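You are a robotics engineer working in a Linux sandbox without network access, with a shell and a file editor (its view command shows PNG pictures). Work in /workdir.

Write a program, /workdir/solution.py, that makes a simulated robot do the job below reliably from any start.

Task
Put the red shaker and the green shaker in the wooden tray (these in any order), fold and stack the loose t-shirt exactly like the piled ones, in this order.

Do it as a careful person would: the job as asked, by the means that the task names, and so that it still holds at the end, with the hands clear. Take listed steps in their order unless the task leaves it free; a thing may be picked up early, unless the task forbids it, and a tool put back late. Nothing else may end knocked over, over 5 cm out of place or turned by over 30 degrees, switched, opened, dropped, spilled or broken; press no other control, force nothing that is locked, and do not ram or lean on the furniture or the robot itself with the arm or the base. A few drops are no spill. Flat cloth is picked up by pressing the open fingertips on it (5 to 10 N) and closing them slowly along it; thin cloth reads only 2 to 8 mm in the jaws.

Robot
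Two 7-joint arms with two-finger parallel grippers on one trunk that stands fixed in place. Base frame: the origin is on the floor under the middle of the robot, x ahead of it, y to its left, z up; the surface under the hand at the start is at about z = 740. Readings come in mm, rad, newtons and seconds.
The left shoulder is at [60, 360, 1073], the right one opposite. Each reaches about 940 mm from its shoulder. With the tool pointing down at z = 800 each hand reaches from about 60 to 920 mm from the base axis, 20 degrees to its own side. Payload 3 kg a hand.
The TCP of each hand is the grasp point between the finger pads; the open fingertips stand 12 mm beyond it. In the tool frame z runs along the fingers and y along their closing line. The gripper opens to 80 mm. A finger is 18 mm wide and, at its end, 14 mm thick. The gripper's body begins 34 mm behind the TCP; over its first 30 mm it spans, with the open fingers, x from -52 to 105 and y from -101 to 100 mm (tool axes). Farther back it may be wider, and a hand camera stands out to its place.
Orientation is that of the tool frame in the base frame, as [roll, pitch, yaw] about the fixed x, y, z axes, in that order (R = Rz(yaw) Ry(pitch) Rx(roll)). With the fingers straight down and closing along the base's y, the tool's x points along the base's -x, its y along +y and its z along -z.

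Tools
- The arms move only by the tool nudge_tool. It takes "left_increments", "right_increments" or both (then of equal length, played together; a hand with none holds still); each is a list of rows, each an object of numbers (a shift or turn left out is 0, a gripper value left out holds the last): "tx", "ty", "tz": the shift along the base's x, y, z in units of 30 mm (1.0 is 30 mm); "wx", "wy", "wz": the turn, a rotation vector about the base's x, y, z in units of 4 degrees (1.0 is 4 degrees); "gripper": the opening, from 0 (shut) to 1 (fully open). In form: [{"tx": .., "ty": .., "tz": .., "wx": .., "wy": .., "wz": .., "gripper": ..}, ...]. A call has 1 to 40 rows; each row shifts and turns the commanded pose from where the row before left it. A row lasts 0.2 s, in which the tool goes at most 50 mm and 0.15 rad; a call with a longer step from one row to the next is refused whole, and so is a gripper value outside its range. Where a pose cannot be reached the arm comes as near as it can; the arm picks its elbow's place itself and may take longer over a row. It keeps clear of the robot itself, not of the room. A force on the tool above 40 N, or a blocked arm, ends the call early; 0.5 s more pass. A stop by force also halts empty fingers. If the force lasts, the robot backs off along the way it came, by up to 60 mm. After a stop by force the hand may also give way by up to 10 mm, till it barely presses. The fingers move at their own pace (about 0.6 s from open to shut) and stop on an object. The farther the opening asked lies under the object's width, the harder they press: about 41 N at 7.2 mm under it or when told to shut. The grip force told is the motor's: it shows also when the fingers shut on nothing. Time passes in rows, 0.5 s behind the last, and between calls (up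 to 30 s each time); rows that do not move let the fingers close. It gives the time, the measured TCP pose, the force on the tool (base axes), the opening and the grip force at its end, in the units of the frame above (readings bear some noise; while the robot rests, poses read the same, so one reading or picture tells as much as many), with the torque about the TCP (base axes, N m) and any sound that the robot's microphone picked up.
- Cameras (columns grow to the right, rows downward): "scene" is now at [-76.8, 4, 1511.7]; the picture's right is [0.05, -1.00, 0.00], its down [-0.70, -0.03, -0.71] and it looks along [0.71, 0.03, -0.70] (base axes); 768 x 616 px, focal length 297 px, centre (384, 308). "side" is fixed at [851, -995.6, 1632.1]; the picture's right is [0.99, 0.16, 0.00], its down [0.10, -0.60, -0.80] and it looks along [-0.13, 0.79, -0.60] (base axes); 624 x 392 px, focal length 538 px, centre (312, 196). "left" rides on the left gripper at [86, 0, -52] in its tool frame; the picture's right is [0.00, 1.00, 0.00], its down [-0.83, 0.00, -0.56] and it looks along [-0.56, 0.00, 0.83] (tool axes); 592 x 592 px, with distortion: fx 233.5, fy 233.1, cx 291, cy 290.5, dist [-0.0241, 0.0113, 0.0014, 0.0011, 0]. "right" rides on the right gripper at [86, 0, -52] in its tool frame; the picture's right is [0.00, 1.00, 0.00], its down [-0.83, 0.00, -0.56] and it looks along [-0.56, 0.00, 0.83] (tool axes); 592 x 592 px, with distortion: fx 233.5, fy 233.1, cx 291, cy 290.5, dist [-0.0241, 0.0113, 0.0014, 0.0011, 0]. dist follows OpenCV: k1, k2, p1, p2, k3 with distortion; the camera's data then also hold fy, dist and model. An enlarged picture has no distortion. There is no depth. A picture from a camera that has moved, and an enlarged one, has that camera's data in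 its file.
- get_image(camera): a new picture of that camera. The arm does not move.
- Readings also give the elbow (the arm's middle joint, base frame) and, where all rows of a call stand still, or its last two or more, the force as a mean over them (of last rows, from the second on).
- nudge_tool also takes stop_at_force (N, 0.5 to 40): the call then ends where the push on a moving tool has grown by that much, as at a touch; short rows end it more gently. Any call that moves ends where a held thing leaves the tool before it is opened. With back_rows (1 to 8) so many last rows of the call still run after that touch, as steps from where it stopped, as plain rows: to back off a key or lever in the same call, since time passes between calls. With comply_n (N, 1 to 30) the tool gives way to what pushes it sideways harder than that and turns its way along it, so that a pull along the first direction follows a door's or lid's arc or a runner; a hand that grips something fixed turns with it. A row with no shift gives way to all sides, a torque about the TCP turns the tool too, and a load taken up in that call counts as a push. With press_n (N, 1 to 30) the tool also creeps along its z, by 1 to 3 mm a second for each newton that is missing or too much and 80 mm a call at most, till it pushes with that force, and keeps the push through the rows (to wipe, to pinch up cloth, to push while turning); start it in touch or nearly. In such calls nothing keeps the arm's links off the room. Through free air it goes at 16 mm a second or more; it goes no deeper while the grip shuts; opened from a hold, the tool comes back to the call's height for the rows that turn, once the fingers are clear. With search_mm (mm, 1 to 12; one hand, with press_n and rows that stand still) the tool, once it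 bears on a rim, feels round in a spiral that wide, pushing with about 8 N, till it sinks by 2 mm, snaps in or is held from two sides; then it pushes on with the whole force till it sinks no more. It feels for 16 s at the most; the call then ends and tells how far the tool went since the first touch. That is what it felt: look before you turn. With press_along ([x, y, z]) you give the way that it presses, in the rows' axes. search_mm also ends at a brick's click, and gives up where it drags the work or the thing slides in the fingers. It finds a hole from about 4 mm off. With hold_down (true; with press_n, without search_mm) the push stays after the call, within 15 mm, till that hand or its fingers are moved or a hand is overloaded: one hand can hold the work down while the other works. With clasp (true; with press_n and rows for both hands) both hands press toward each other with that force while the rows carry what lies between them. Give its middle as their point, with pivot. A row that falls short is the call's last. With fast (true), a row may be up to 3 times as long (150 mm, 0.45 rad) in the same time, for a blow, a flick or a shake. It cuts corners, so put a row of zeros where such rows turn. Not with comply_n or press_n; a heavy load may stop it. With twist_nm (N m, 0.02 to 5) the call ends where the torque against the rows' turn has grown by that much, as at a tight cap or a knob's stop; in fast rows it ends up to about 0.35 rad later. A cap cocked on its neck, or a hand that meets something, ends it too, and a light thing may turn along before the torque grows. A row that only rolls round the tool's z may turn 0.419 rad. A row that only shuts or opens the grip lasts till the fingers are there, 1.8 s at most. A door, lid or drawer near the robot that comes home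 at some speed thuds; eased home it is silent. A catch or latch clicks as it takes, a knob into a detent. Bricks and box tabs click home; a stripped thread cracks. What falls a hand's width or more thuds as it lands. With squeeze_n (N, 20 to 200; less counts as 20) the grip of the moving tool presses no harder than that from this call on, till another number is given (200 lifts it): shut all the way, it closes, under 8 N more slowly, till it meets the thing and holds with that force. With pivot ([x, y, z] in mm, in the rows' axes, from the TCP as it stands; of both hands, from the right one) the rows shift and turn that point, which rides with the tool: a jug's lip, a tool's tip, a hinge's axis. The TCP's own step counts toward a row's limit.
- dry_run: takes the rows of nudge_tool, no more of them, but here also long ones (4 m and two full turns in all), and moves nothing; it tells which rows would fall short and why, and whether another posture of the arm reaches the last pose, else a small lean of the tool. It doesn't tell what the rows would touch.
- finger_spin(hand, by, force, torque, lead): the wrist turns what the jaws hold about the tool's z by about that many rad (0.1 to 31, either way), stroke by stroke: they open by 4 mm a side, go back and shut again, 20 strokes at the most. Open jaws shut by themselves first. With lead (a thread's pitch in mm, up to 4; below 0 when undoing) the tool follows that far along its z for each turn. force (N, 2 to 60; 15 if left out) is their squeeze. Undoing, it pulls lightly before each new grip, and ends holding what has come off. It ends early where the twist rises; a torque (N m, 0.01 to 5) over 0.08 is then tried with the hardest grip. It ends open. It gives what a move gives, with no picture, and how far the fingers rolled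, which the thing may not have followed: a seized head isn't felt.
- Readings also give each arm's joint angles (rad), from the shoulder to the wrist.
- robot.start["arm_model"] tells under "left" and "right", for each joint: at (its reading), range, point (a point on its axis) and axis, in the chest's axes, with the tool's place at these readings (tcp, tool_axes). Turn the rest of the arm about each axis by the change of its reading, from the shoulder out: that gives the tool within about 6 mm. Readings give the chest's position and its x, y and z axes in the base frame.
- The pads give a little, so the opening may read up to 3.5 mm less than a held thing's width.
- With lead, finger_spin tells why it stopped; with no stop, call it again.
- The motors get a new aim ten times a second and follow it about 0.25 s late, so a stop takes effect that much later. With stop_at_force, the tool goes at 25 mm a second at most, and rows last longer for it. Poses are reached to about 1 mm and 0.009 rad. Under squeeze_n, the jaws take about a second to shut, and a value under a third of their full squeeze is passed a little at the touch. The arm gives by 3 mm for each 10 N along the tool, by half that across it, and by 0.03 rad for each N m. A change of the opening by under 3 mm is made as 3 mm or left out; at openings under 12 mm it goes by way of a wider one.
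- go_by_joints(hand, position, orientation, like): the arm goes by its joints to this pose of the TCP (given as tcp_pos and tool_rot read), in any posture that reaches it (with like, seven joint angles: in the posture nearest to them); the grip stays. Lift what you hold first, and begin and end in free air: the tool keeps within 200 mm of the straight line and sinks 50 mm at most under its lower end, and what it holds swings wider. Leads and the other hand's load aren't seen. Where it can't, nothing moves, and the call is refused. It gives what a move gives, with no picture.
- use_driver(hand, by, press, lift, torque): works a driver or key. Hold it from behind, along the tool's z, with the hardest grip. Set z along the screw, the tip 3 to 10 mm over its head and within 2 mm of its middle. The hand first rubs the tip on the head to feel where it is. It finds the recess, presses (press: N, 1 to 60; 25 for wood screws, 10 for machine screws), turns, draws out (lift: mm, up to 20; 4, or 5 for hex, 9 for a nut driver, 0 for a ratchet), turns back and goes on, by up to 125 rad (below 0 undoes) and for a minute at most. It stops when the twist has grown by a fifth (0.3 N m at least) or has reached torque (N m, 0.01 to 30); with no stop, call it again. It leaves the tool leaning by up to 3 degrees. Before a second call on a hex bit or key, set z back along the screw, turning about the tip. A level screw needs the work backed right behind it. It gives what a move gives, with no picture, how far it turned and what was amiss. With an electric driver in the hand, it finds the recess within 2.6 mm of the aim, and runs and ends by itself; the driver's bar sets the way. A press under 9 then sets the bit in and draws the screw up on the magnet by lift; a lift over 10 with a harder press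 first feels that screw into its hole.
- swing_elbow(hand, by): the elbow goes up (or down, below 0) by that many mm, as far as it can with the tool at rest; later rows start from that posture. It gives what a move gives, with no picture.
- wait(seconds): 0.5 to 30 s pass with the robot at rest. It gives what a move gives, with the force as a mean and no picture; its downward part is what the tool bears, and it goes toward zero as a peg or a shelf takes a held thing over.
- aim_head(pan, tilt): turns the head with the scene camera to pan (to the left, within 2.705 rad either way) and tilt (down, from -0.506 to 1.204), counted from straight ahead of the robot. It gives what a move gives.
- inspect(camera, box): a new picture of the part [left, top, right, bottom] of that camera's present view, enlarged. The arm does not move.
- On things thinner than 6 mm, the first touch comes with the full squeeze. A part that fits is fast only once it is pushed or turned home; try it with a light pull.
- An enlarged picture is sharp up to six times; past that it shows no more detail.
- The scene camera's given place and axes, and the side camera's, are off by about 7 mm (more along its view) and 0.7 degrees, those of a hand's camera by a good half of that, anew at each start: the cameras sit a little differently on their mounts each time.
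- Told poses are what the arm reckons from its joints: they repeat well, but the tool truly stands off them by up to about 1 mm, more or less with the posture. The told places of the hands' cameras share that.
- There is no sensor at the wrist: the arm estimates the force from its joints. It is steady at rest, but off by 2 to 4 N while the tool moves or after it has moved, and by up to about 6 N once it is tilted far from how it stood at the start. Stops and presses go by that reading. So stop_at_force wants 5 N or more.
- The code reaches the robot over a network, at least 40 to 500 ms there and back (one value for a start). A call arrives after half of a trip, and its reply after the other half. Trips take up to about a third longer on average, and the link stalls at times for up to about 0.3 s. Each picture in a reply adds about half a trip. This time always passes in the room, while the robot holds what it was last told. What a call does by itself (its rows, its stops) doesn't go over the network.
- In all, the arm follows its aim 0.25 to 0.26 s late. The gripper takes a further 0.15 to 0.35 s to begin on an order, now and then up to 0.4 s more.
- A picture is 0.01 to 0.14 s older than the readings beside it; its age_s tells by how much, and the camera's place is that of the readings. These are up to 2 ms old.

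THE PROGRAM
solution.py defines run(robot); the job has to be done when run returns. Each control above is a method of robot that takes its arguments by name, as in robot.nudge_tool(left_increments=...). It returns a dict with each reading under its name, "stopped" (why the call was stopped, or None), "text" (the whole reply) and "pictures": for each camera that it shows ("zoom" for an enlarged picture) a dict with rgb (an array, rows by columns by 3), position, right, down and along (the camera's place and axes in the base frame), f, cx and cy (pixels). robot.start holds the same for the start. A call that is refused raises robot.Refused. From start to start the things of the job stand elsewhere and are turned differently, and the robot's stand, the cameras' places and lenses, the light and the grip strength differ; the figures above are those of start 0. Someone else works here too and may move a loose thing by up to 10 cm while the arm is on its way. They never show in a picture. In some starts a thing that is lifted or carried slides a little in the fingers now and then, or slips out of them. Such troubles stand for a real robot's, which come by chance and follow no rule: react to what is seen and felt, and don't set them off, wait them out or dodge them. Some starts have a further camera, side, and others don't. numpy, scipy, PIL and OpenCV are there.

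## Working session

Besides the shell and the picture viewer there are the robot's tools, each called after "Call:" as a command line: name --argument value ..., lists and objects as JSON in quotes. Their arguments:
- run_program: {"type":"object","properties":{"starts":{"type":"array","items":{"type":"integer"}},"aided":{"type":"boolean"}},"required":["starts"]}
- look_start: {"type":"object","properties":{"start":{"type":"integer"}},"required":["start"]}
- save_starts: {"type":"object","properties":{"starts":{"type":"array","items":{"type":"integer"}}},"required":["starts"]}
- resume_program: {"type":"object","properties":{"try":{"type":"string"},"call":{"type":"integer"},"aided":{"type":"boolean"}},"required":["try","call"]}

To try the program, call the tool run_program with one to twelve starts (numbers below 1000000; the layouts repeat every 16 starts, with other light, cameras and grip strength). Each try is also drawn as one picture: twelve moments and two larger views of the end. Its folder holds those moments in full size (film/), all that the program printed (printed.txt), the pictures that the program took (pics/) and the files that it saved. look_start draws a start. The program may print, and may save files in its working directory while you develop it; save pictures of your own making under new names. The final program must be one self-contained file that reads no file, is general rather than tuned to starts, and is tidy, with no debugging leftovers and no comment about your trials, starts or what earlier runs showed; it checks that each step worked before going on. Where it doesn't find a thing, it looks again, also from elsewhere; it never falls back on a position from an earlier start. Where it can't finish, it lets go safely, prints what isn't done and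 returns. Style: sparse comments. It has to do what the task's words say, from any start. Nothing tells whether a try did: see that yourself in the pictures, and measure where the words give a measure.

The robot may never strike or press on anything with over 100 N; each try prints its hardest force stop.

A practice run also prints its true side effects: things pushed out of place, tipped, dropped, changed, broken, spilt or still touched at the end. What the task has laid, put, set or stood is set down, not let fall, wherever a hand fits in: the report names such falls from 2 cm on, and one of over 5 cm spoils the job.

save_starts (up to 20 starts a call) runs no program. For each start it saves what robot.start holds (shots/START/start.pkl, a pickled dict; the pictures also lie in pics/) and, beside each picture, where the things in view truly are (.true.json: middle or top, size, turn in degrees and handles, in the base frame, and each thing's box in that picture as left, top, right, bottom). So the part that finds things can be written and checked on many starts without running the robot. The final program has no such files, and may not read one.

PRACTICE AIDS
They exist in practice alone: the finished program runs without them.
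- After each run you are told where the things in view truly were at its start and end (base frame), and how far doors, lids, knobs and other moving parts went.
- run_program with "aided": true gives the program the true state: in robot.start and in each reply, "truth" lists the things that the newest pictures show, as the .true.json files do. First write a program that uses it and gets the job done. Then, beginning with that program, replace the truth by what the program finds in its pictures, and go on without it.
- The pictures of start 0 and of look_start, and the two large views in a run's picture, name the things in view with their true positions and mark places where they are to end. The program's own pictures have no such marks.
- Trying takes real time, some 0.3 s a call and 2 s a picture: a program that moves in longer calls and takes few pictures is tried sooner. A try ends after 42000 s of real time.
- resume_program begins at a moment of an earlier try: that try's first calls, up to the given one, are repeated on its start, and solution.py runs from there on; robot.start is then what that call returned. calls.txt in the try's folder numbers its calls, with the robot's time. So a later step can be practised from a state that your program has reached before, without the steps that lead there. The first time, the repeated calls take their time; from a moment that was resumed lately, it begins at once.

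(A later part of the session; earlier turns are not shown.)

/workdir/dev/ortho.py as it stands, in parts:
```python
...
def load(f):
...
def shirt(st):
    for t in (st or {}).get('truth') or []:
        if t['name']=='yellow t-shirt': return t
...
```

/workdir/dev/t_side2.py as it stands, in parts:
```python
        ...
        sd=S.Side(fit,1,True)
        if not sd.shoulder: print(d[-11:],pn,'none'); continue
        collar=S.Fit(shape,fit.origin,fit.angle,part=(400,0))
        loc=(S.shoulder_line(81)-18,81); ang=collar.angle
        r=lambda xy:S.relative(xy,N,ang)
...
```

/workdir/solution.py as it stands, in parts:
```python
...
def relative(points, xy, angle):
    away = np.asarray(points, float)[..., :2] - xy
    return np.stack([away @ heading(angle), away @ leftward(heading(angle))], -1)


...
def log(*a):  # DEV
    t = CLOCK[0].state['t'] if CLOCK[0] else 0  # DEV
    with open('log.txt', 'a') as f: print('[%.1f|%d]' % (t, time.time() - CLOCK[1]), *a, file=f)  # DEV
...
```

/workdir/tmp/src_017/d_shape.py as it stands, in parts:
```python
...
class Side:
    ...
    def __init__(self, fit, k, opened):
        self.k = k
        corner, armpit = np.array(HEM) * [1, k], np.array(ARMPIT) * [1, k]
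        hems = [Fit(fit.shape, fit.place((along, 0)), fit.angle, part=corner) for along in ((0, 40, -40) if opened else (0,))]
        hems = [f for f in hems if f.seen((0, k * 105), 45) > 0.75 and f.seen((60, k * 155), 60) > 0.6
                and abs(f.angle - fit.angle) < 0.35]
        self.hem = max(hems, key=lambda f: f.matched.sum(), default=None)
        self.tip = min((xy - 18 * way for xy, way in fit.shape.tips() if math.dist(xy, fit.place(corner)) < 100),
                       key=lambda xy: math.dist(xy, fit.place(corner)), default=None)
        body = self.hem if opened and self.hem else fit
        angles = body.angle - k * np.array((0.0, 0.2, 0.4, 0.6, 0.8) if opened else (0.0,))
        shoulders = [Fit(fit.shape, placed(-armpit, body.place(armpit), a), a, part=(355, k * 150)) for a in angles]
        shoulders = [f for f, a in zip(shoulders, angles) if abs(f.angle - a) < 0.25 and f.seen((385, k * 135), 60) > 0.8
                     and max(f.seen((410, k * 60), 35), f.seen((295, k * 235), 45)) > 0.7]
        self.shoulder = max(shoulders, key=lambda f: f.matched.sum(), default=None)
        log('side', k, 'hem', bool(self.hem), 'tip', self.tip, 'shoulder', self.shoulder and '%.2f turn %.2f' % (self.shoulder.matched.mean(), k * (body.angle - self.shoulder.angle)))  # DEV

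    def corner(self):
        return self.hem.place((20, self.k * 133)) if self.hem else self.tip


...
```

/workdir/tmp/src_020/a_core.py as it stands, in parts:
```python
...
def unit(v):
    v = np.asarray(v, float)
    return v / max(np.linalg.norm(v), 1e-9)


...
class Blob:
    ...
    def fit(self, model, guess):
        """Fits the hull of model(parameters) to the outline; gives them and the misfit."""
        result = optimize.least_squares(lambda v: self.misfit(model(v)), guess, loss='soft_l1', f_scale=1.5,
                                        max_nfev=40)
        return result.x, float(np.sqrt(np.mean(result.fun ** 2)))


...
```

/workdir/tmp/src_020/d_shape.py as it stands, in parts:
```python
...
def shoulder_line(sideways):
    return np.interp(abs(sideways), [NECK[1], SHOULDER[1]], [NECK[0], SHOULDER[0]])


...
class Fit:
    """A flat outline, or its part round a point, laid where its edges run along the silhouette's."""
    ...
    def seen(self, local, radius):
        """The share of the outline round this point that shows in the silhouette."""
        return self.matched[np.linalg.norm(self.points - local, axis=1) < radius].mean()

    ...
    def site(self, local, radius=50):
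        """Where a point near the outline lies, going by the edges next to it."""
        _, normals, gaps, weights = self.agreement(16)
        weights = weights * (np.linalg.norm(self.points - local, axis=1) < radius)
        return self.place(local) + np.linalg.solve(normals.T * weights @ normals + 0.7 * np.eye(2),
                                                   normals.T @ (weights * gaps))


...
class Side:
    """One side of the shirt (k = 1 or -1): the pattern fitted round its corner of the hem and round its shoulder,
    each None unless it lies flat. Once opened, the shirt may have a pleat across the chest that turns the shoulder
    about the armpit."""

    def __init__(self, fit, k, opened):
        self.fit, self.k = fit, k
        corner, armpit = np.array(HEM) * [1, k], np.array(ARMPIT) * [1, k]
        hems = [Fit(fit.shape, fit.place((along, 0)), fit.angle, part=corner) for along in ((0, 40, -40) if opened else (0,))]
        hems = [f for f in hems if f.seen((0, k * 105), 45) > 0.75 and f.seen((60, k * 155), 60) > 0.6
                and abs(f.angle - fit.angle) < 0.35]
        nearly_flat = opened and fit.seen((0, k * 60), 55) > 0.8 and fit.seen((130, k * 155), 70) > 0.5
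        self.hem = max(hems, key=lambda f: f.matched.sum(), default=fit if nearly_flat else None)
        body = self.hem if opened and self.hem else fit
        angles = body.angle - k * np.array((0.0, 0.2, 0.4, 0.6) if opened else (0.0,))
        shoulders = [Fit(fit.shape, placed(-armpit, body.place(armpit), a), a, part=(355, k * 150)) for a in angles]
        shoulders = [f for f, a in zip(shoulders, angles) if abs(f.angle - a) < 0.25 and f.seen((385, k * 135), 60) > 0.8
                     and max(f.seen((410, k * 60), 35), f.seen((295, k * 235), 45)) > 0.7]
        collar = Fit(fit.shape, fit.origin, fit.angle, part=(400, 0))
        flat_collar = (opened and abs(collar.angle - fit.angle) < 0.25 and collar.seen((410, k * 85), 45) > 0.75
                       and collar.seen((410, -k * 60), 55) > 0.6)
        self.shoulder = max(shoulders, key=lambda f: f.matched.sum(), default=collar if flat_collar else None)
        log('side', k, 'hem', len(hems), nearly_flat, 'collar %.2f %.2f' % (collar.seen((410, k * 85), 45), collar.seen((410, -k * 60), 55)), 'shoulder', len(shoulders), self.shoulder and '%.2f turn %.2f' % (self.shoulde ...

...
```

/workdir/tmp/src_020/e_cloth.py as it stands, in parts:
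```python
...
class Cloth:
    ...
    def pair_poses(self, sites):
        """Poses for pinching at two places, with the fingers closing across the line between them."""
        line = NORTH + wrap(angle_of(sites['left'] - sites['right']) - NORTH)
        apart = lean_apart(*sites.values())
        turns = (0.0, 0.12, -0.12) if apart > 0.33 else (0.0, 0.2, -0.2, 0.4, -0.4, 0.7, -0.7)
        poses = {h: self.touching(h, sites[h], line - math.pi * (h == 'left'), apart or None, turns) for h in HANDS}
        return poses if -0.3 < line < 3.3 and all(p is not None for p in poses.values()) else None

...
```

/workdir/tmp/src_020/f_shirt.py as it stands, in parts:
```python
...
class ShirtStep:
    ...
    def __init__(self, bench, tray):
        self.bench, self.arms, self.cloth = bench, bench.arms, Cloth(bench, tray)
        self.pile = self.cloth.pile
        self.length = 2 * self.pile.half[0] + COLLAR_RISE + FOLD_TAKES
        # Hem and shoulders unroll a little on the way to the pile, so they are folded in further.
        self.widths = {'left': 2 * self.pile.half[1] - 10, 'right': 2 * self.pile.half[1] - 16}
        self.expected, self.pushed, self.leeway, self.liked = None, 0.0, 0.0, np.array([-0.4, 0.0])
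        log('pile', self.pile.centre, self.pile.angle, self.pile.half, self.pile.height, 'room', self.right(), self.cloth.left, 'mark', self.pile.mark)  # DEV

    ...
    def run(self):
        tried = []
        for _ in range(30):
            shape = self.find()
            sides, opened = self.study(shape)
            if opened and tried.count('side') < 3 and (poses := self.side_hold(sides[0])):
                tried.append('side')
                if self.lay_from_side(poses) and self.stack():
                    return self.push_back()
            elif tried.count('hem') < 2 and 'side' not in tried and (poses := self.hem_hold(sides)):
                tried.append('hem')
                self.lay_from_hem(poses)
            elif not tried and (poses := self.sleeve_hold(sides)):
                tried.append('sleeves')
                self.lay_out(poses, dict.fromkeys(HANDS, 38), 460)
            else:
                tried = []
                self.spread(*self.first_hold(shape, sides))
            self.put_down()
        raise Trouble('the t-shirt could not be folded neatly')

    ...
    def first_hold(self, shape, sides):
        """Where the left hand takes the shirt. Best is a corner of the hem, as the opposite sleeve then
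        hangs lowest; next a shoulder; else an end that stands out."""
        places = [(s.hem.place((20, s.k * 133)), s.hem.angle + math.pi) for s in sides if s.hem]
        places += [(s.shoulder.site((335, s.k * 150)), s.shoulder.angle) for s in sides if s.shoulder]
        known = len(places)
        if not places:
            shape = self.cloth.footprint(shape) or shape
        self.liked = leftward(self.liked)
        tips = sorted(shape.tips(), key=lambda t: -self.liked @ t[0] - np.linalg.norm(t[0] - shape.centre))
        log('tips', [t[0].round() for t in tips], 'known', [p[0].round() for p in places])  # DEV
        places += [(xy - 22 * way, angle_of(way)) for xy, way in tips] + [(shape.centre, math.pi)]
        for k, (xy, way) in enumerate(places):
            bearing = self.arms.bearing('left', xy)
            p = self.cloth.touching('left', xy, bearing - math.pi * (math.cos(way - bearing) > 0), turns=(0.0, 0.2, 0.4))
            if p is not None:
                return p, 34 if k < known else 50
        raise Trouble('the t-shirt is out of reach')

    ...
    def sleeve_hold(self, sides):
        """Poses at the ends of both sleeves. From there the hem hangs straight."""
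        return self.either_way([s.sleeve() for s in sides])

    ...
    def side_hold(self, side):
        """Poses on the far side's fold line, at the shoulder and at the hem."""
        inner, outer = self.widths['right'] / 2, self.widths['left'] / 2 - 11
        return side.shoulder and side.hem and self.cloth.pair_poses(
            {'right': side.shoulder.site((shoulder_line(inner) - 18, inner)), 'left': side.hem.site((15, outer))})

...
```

View /workdir/tmp/m.png

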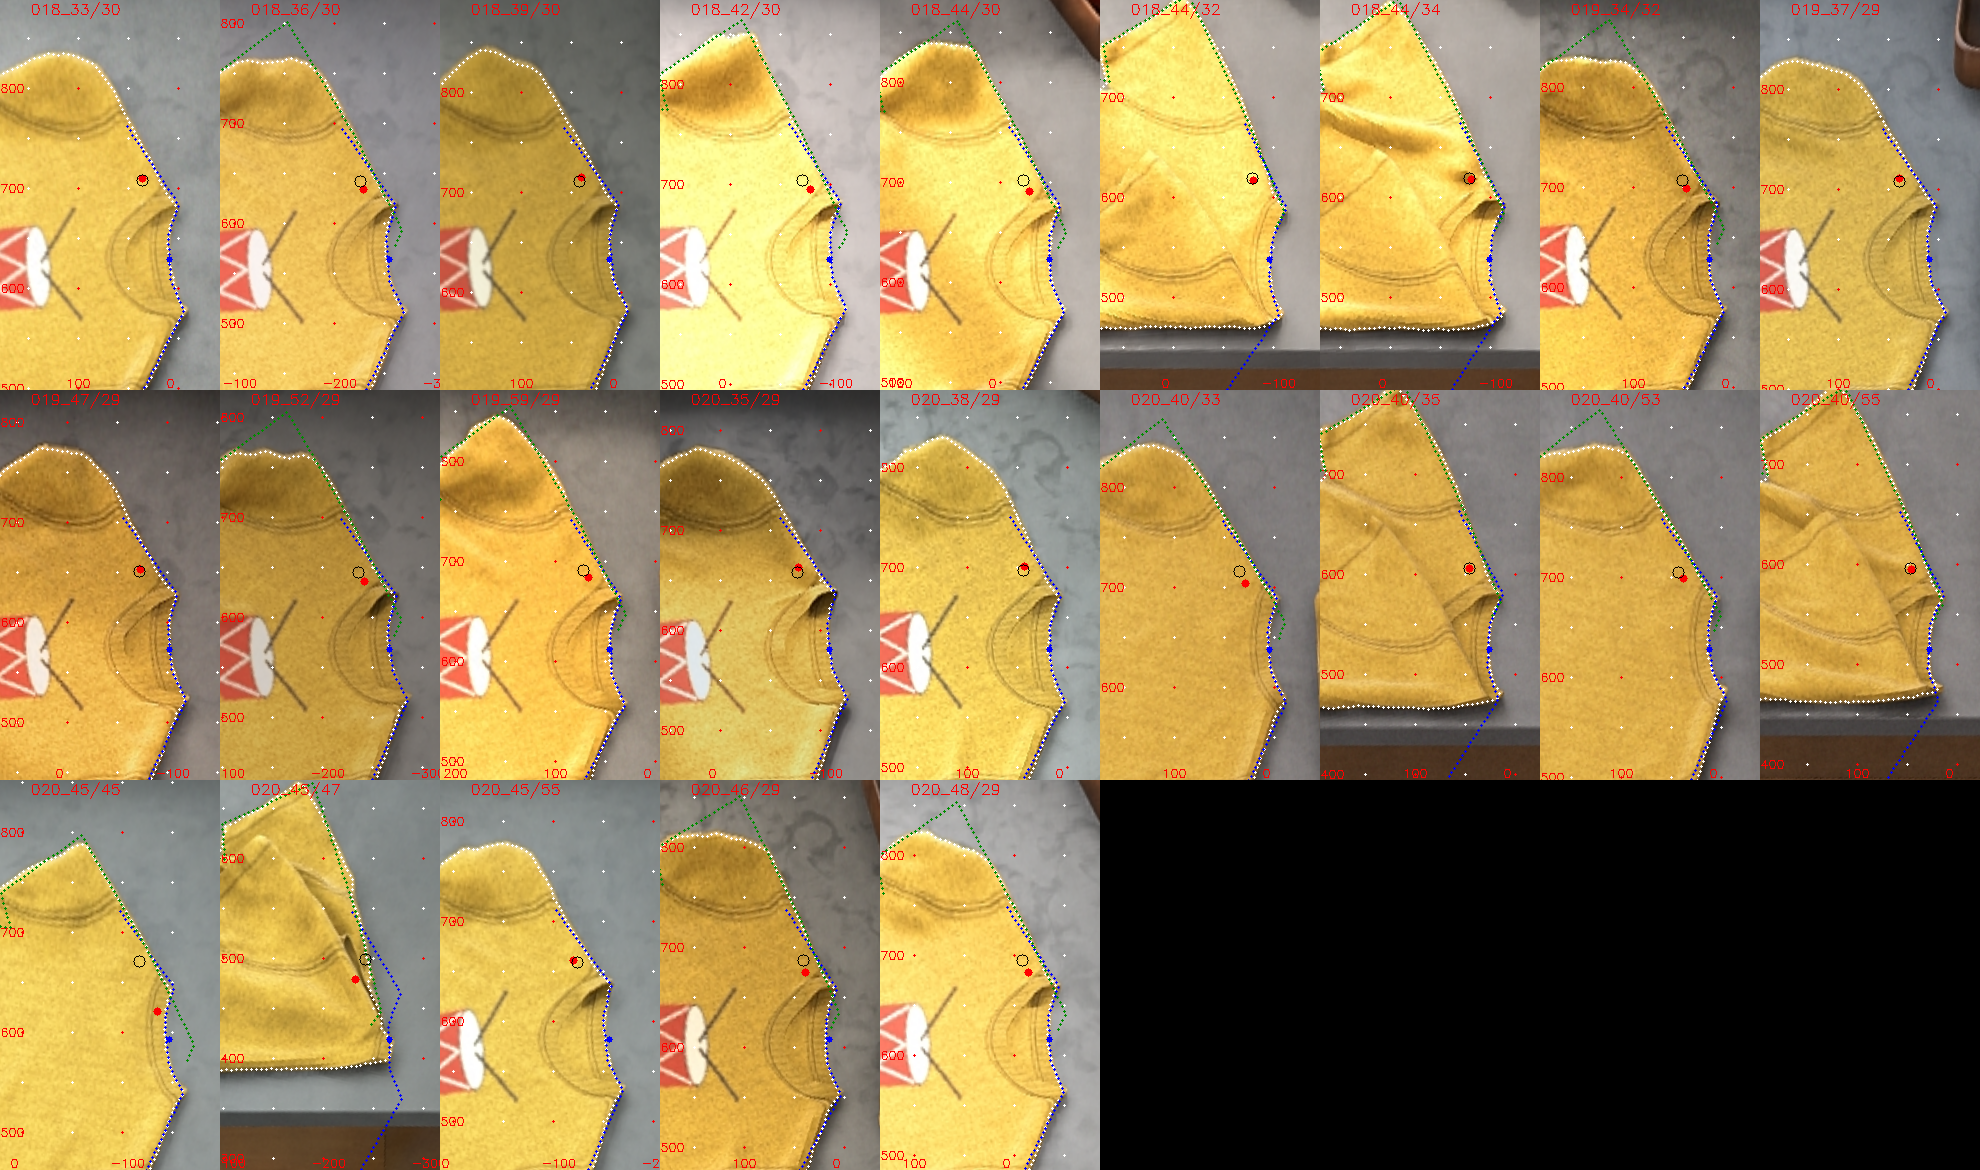

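```bash
cd /workdir && cat > dev/t_flap.py <<'E'
import sys,re,glob,math,numpy as np,pickle,cv2,warnings; warnings.simplefilter('ignore')
sys.path.insert(0,'/workdir/dev'); sys.path.insert(0,'/workdir')
import solution as S
from ortho import load,shirt
np.set_printoptions(precision=0,suppress=True)
for d in sorted(glob.glob('/workdir/runs/019_start*')+glob.glob('/workdir/runs/02*_start*')):
    L=open(d+'/log.txt').read().split('\n')
    for i,l in enumerate(L):
        if 'stacking drag' not in l: continue
        j=max(k for k in range(i) if 'fit strip' in L[k])
        m=re.search(r'origin \[ *([-\d.]+) +([-\d.]+) *\] angle ([-\d]+)',L[j]); o=np.array([float(m.group(1)),float(m.group(2))]); a=math.radians(float(m.group(3)))
        pn=int(re.search(r' p(\d+) scene',[x for x in L[:j] if ' scene ' in x][-1]).group(1))
        p,st=load(d+'/p%02d.pkl'%pn); t=shirt(st)
        if not t: continue
        W=eval(L[j+1].split('widths ')[1].split(' ends')[0].replace('np.float64','').replace('nan','0'))
        A,B=[S.relative(v,o,a)[1] for v in t['own_corners'][:2]]
        hang=next(x for x in L[i:] if 'STATE' in x); H=eval(hang.split('ABCDN ')[1].split(' corners')[0])
        sk=next((x for x in L[i:] if '] stack ' in x),''); sh=[x for x in L[j:i] if ' shut ' in x][-1]
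        h=[S.relative(np.array([float(v) for v in re.search(k+r'\[([^\]]+)\]',sh).group(1).split()]),o,a) for k in (' l',' r')]
        print(d[-11:],'w',[int(w[2]-w[1]) for w in W],'flapA %.0f flapB %.0f'%(W[0][2]-A,B-W[0][1]),'zAB',t['own_corners'][0][2],t['own_corners'][1][2],'pinch',*h,re.findall(r' o([\d.]+)',sh),'hangAB',H[0][1],H[1][1],hang.split(']] ')[-1],re.search(r'sides \[[^\]]*\]',sk).group(0) if sk else '')
E
python dev/t_flap.py
```

```text
019_start34 w [167, 163, 165, 167, 165, 161, 153] flapA 74 flapB 70 zAB 745.0 742.0 pinch [209.  55.] [206. -60.] ['6.1', '6.4'] hangAB 38 -36 [4.9, 6.1] sides [20.75 10.87]
019_start37 w [172, 160, 165, 168, 169, 169, 167] flapA 68 flapB 66 zAB 744.0 742.0 pinch [208.  60.] [205. -56.] ['7.2', '7.9'] hangAB 41 -34 [6.5, 7.6] sides [15.8  10.88]
019_start47 w [180, 174, 173, 173, 172, 168, 160] flapA 57 flapB 60 zAB 742.0 742.0 pinch [205.  59.] [203. -63.] ['4.9', '8.1'] hangAB 74 -72 [4.3, 7.0] sides [40.02 18.76]
019_start52 w [183, 181, 178, 177, 27, 165, 162] flapA 72 flapB 57 zAB 744.0 742.0 pinch [206.  60.] [205. -66.] ['7.6', '7.0'] hangAB 32 -31 [7.0, 6.4] sides [19.39  3.28]
019_start59 w [181, 177, 174, 172, 171, 170, 168] flapA 57 flapB 67 zAB 742.0 741.0 pinch [204.  59.] [202. -62.] ['7.0', '7.7'] hangAB 60 -37 [6.6, 7.1] sides [33.02  8.65]
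020_start35 w [173, 174, 172, 170, 166, 165, 162] flapA 72 flapB 58 zAB 742.0 742.0 pinch [206.  58.] [205. -62.] ['6.8', '6.5'] hangAB 32 -46 [6.1, 6.1] sides [5.41 7.8 ]
020_start38 w [175, 171, 168, 166, 166, 166, 162] flapA 61 flapB 76 zAB 742.0 742.0 pinch [207.  58.] [204. -58.] ['7.0', '6.4'] hangAB 34 -31 [6.4, 6.2] sides [6.56 9.36]
020_start40 w [176, 174, 173, 172, 170, 166, 159] flapA 72 flapB 64 zAB 742.0 741.0 pinch [208.  59.] [204. -60.] ['7.2', '6.8'] hangAB 42 -80 [6.4, 6.4] sides [13.98 24.95]
020_start40 w [173, 173, 174, 173, 171, 167, 166] flapA 65 flapB 51 zAB 745.0 742.0 pinch [208.  59.] [204. -60.] ['6.4', '7.2'] hangAB 37 -49 [4.4, 6.4] sides [5.28 6.41]
020_start45 w [180, 179, 175, 173, 170, 167, 162] flapA 57 flapB 63 zAB 742.0 742.0 pinch [210.  60.] [207. -62.] ['5.3', '6.6'] hangAB 25 -75 [4.8, 6.4] sides [ 4.82 19.35]
020_start46 w [175, 174, 173, 171, 169, 162, 158] flapA 71 flapB 64 zAB 742.0 742.0 pinch [206.  56.] [204. -66.] ['7.4', '7.2'] hangAB 34 -34 [6.2, 7.0] sides [11.52  2.45]
020_start48 w [176, 176, 175, 173, 171, 165, 163] flapA 74 flapB 62 zAB 742.0 742.0 pinch [207.  58.] [205. -65.] ['7.2', '7.2'] hangAB 39 -39 [6.8, 6.8] sides [11.2   2.62]
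```

```bash
cd /workdir && grep -c "flat_collar" src/d_shape.py && python - <<'E'
def sub(f, a, b):
    s=open(f).read(); assert s.count(a)==1, (f,a,s.count(a)); open(f,'w').write(s.replace(a,b))
f='src/d_shape.py'
sub(f,'''    """One side of the shirt (k = 1 or -1): the pattern fitted round its corner of the hem and round its shoulder,
    each None unless it lies flat. Once opened, the shirt may have a pleat across the chest that turns the shoulder
    about the armpit."""''','''    """One side of the shirt (k = 1 or -1): the pattern fitted round its corner of the hem, round its shoulder and
    round the collar, each None unless it lies flat. Once opened, the shirt may have a pleat across the chest that
    turns the shoulder about the armpit."""''')
sub(f,'''        collar = Fit(fit.shape, fit.origin, fit.angle, part=(400, 0))
        flat_collar = (opened and abs(collar.angle - fit.angle) < 0.25 and collar.seen((410, k * 85), 45) > 0.75
                       and collar.seen((410, -k * 60), 55) > 0.6)
        self.shoulder = max(shoulders, key=lambda f: f.matched.sum(), default=collar if flat_collar else None)
''','''        self.shoulder = max(shoulders, key=lambda f: f.matched.sum(), default=None)
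        collar = Fit(fit.shape, fit.origin, fit.angle, part=(400, 0))
        flat = (abs(collar.angle - fit.angle) < 0.25 and collar.seen((410, k * 85), 45) > 0.75
                and collar.seen((425, 0), 50) > 0.8)
        self.collar = collar if flat else None
''')
f='src/f_shirt.py'
sub(f,"2 * self.pile.half[1] - 10, 'right': 2 * self.pile.half[1] - 16}","2 * self.pile.half[1] - 13, 'right': 2 * self.pile.half[1] - 14}")
sub(f,'''        inner, outer = self.widths['right'] / 2, self.widths['left'] / 2 - 11
        return side.shoulder and side.hem and self.cloth.pair_poses(
            {'right': side.shoulder.site((shoulder_line(inner) - 18, inner)), 'left': side.hem.site((15, outer))})''',
'''        top, shoulder, hem = side.collar or side.shoulder, self.widths['right'] / 2 - 3, self.widths['left'] / 2 - 10
        return top and side.hem and self.cloth.pair_poses(
            {'right': top.site((shoulder_line(shoulder) - 18, shoulder)), 'left': side.hem.site((15, hem))})''')
sub(f,"elif not tried and (poses := self.sleeve_hold(sides)):","elif tried in ([], ['sleeves']) and (poses := self.sleeve_hold(sides)):")
sub(f,'''hangs lowest; next a shoulder; else an end that stands out."""''','''hangs lowest; else an end that stands out, each time rather on another side."""''')
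sub(f,"        places += [(s.shoulder.site((335, s.k * 150)), s.shoulder.angle) for s in sides if s.shoulder]\n","")
sub(f,"key=lambda t: -self.liked @ t[0] - np.linalg.norm(t[0] - shape.centre))","key=lambda t: -self.liked @ unit(t[0] - shape.centre) - math.dist(t[0], shape.centre))")
sub(f,"np.array([-0.4, 0.0])","np.array([-45.0, 0.0])")
E
dev/build.sh && sed -i 's/        if not sd.shoulder: print/        sd.shoulder=sd.collar or sd.shoulder\n        if not sd.shoulder: print/; s/loc=(S.shoulder_line(81)-18,81)/loc=(S.shoulder_line(79.3)-18,79.3)/' dev/t_side2.py && python dev/t_side2.py | cut -c1-70
```

```text
2
018_start33 30 1367 collar site [-22.  81.] place [-21.  80.] | collar
018_start36 30 1395 collar site [-24.  82.] place [-23.  79.] | collar
018_start39 30 1369 collar site [-20.  83.] place [-19.  80.] | collar
018_start42 30 1181 collar site [-20.  84.] place [-19.  83.] | collar
018_start44 30 1340 collar site [-22.  80.] place [-21.  79.] | collar
018_start44 32 938 collar site [-21.  78.] place [-20.  78.] | collar 
018_start44 34 965 collar site [-21.  81.] place [-20.  80.] | collar 
019_start34 32 1361 collar site [-23.  81.] place [-22.  80.] | collar
019_start37 29 1340 collar site [-22.  81.] place [-22.  79.] | collar
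019_start47 29 1378 collar site [-22.  81.] place [-21.  80.] | collar
019_start52 29 1363 collar site [-21.  81.] place [-20.  80.] | collar
019_start59 29 1384 collar site [-21.  78.] place [-20.  76.] | collar
020_start35 29 1310 collar site [-21.  83.] place [-21.  82.] | collar
020_start38 29 1351 collar site [-21.  82.] place [-20.  79.] | collar
020_start40 33 1247 collar site [-22.  77.] place [-22.  78.] | collar
020_start40 35 892 collar site [-24.  83.] place [-22.  82.] | collar 
020_start40 53 1229 collar site [-21.  80.] place [-21.  79.] | collar
020_start40 55 918 collar site [-23.  82.] place [-22.  81.] | collar 
020_start45 45 1181 collar site [-26.  80.] place [-24.  78.] | collar
020_start45 47 796 should site [-33.  58.] place [-32.  63.] | collar 
020_start45 55 1428 collar site [-26.  80.] place [-25.  80.] | collar
020_start46 29 1226 collar site [-25.  79.] place [-24.  76.] | collar
020_start48 29 1305 collar site [-22.  82.] place [-21.  80.] | collar
```

```bash
cd /workdir; ls; cat dev/build.sh; wc -l src/*.py solution.py
```

```text
__pycache__
dev
pics
runs
shots
solution.py
src
start0
tmp
#!/bin/bash
cd /workdir; cat src/a_core.py src/a2_calib.py src/b_shakers.py src/c_bench.py $(ls src/[d-x]_*.py 2>/dev/null) src/z_dev.py "$@" > solution.py; python3 -m py_compile solution.py
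   116 src/a2_calib.py
   351 src/a_core.py
   109 src/b_shakers.py
   273 src/c_bench.py
   218 src/d_shape.py
   259 src/e_cloth.py
   373 src/f_shirt.py
    29 src/g_job.py
    45 src/z_dev.py
  1773 solution.py
  3546 total
```

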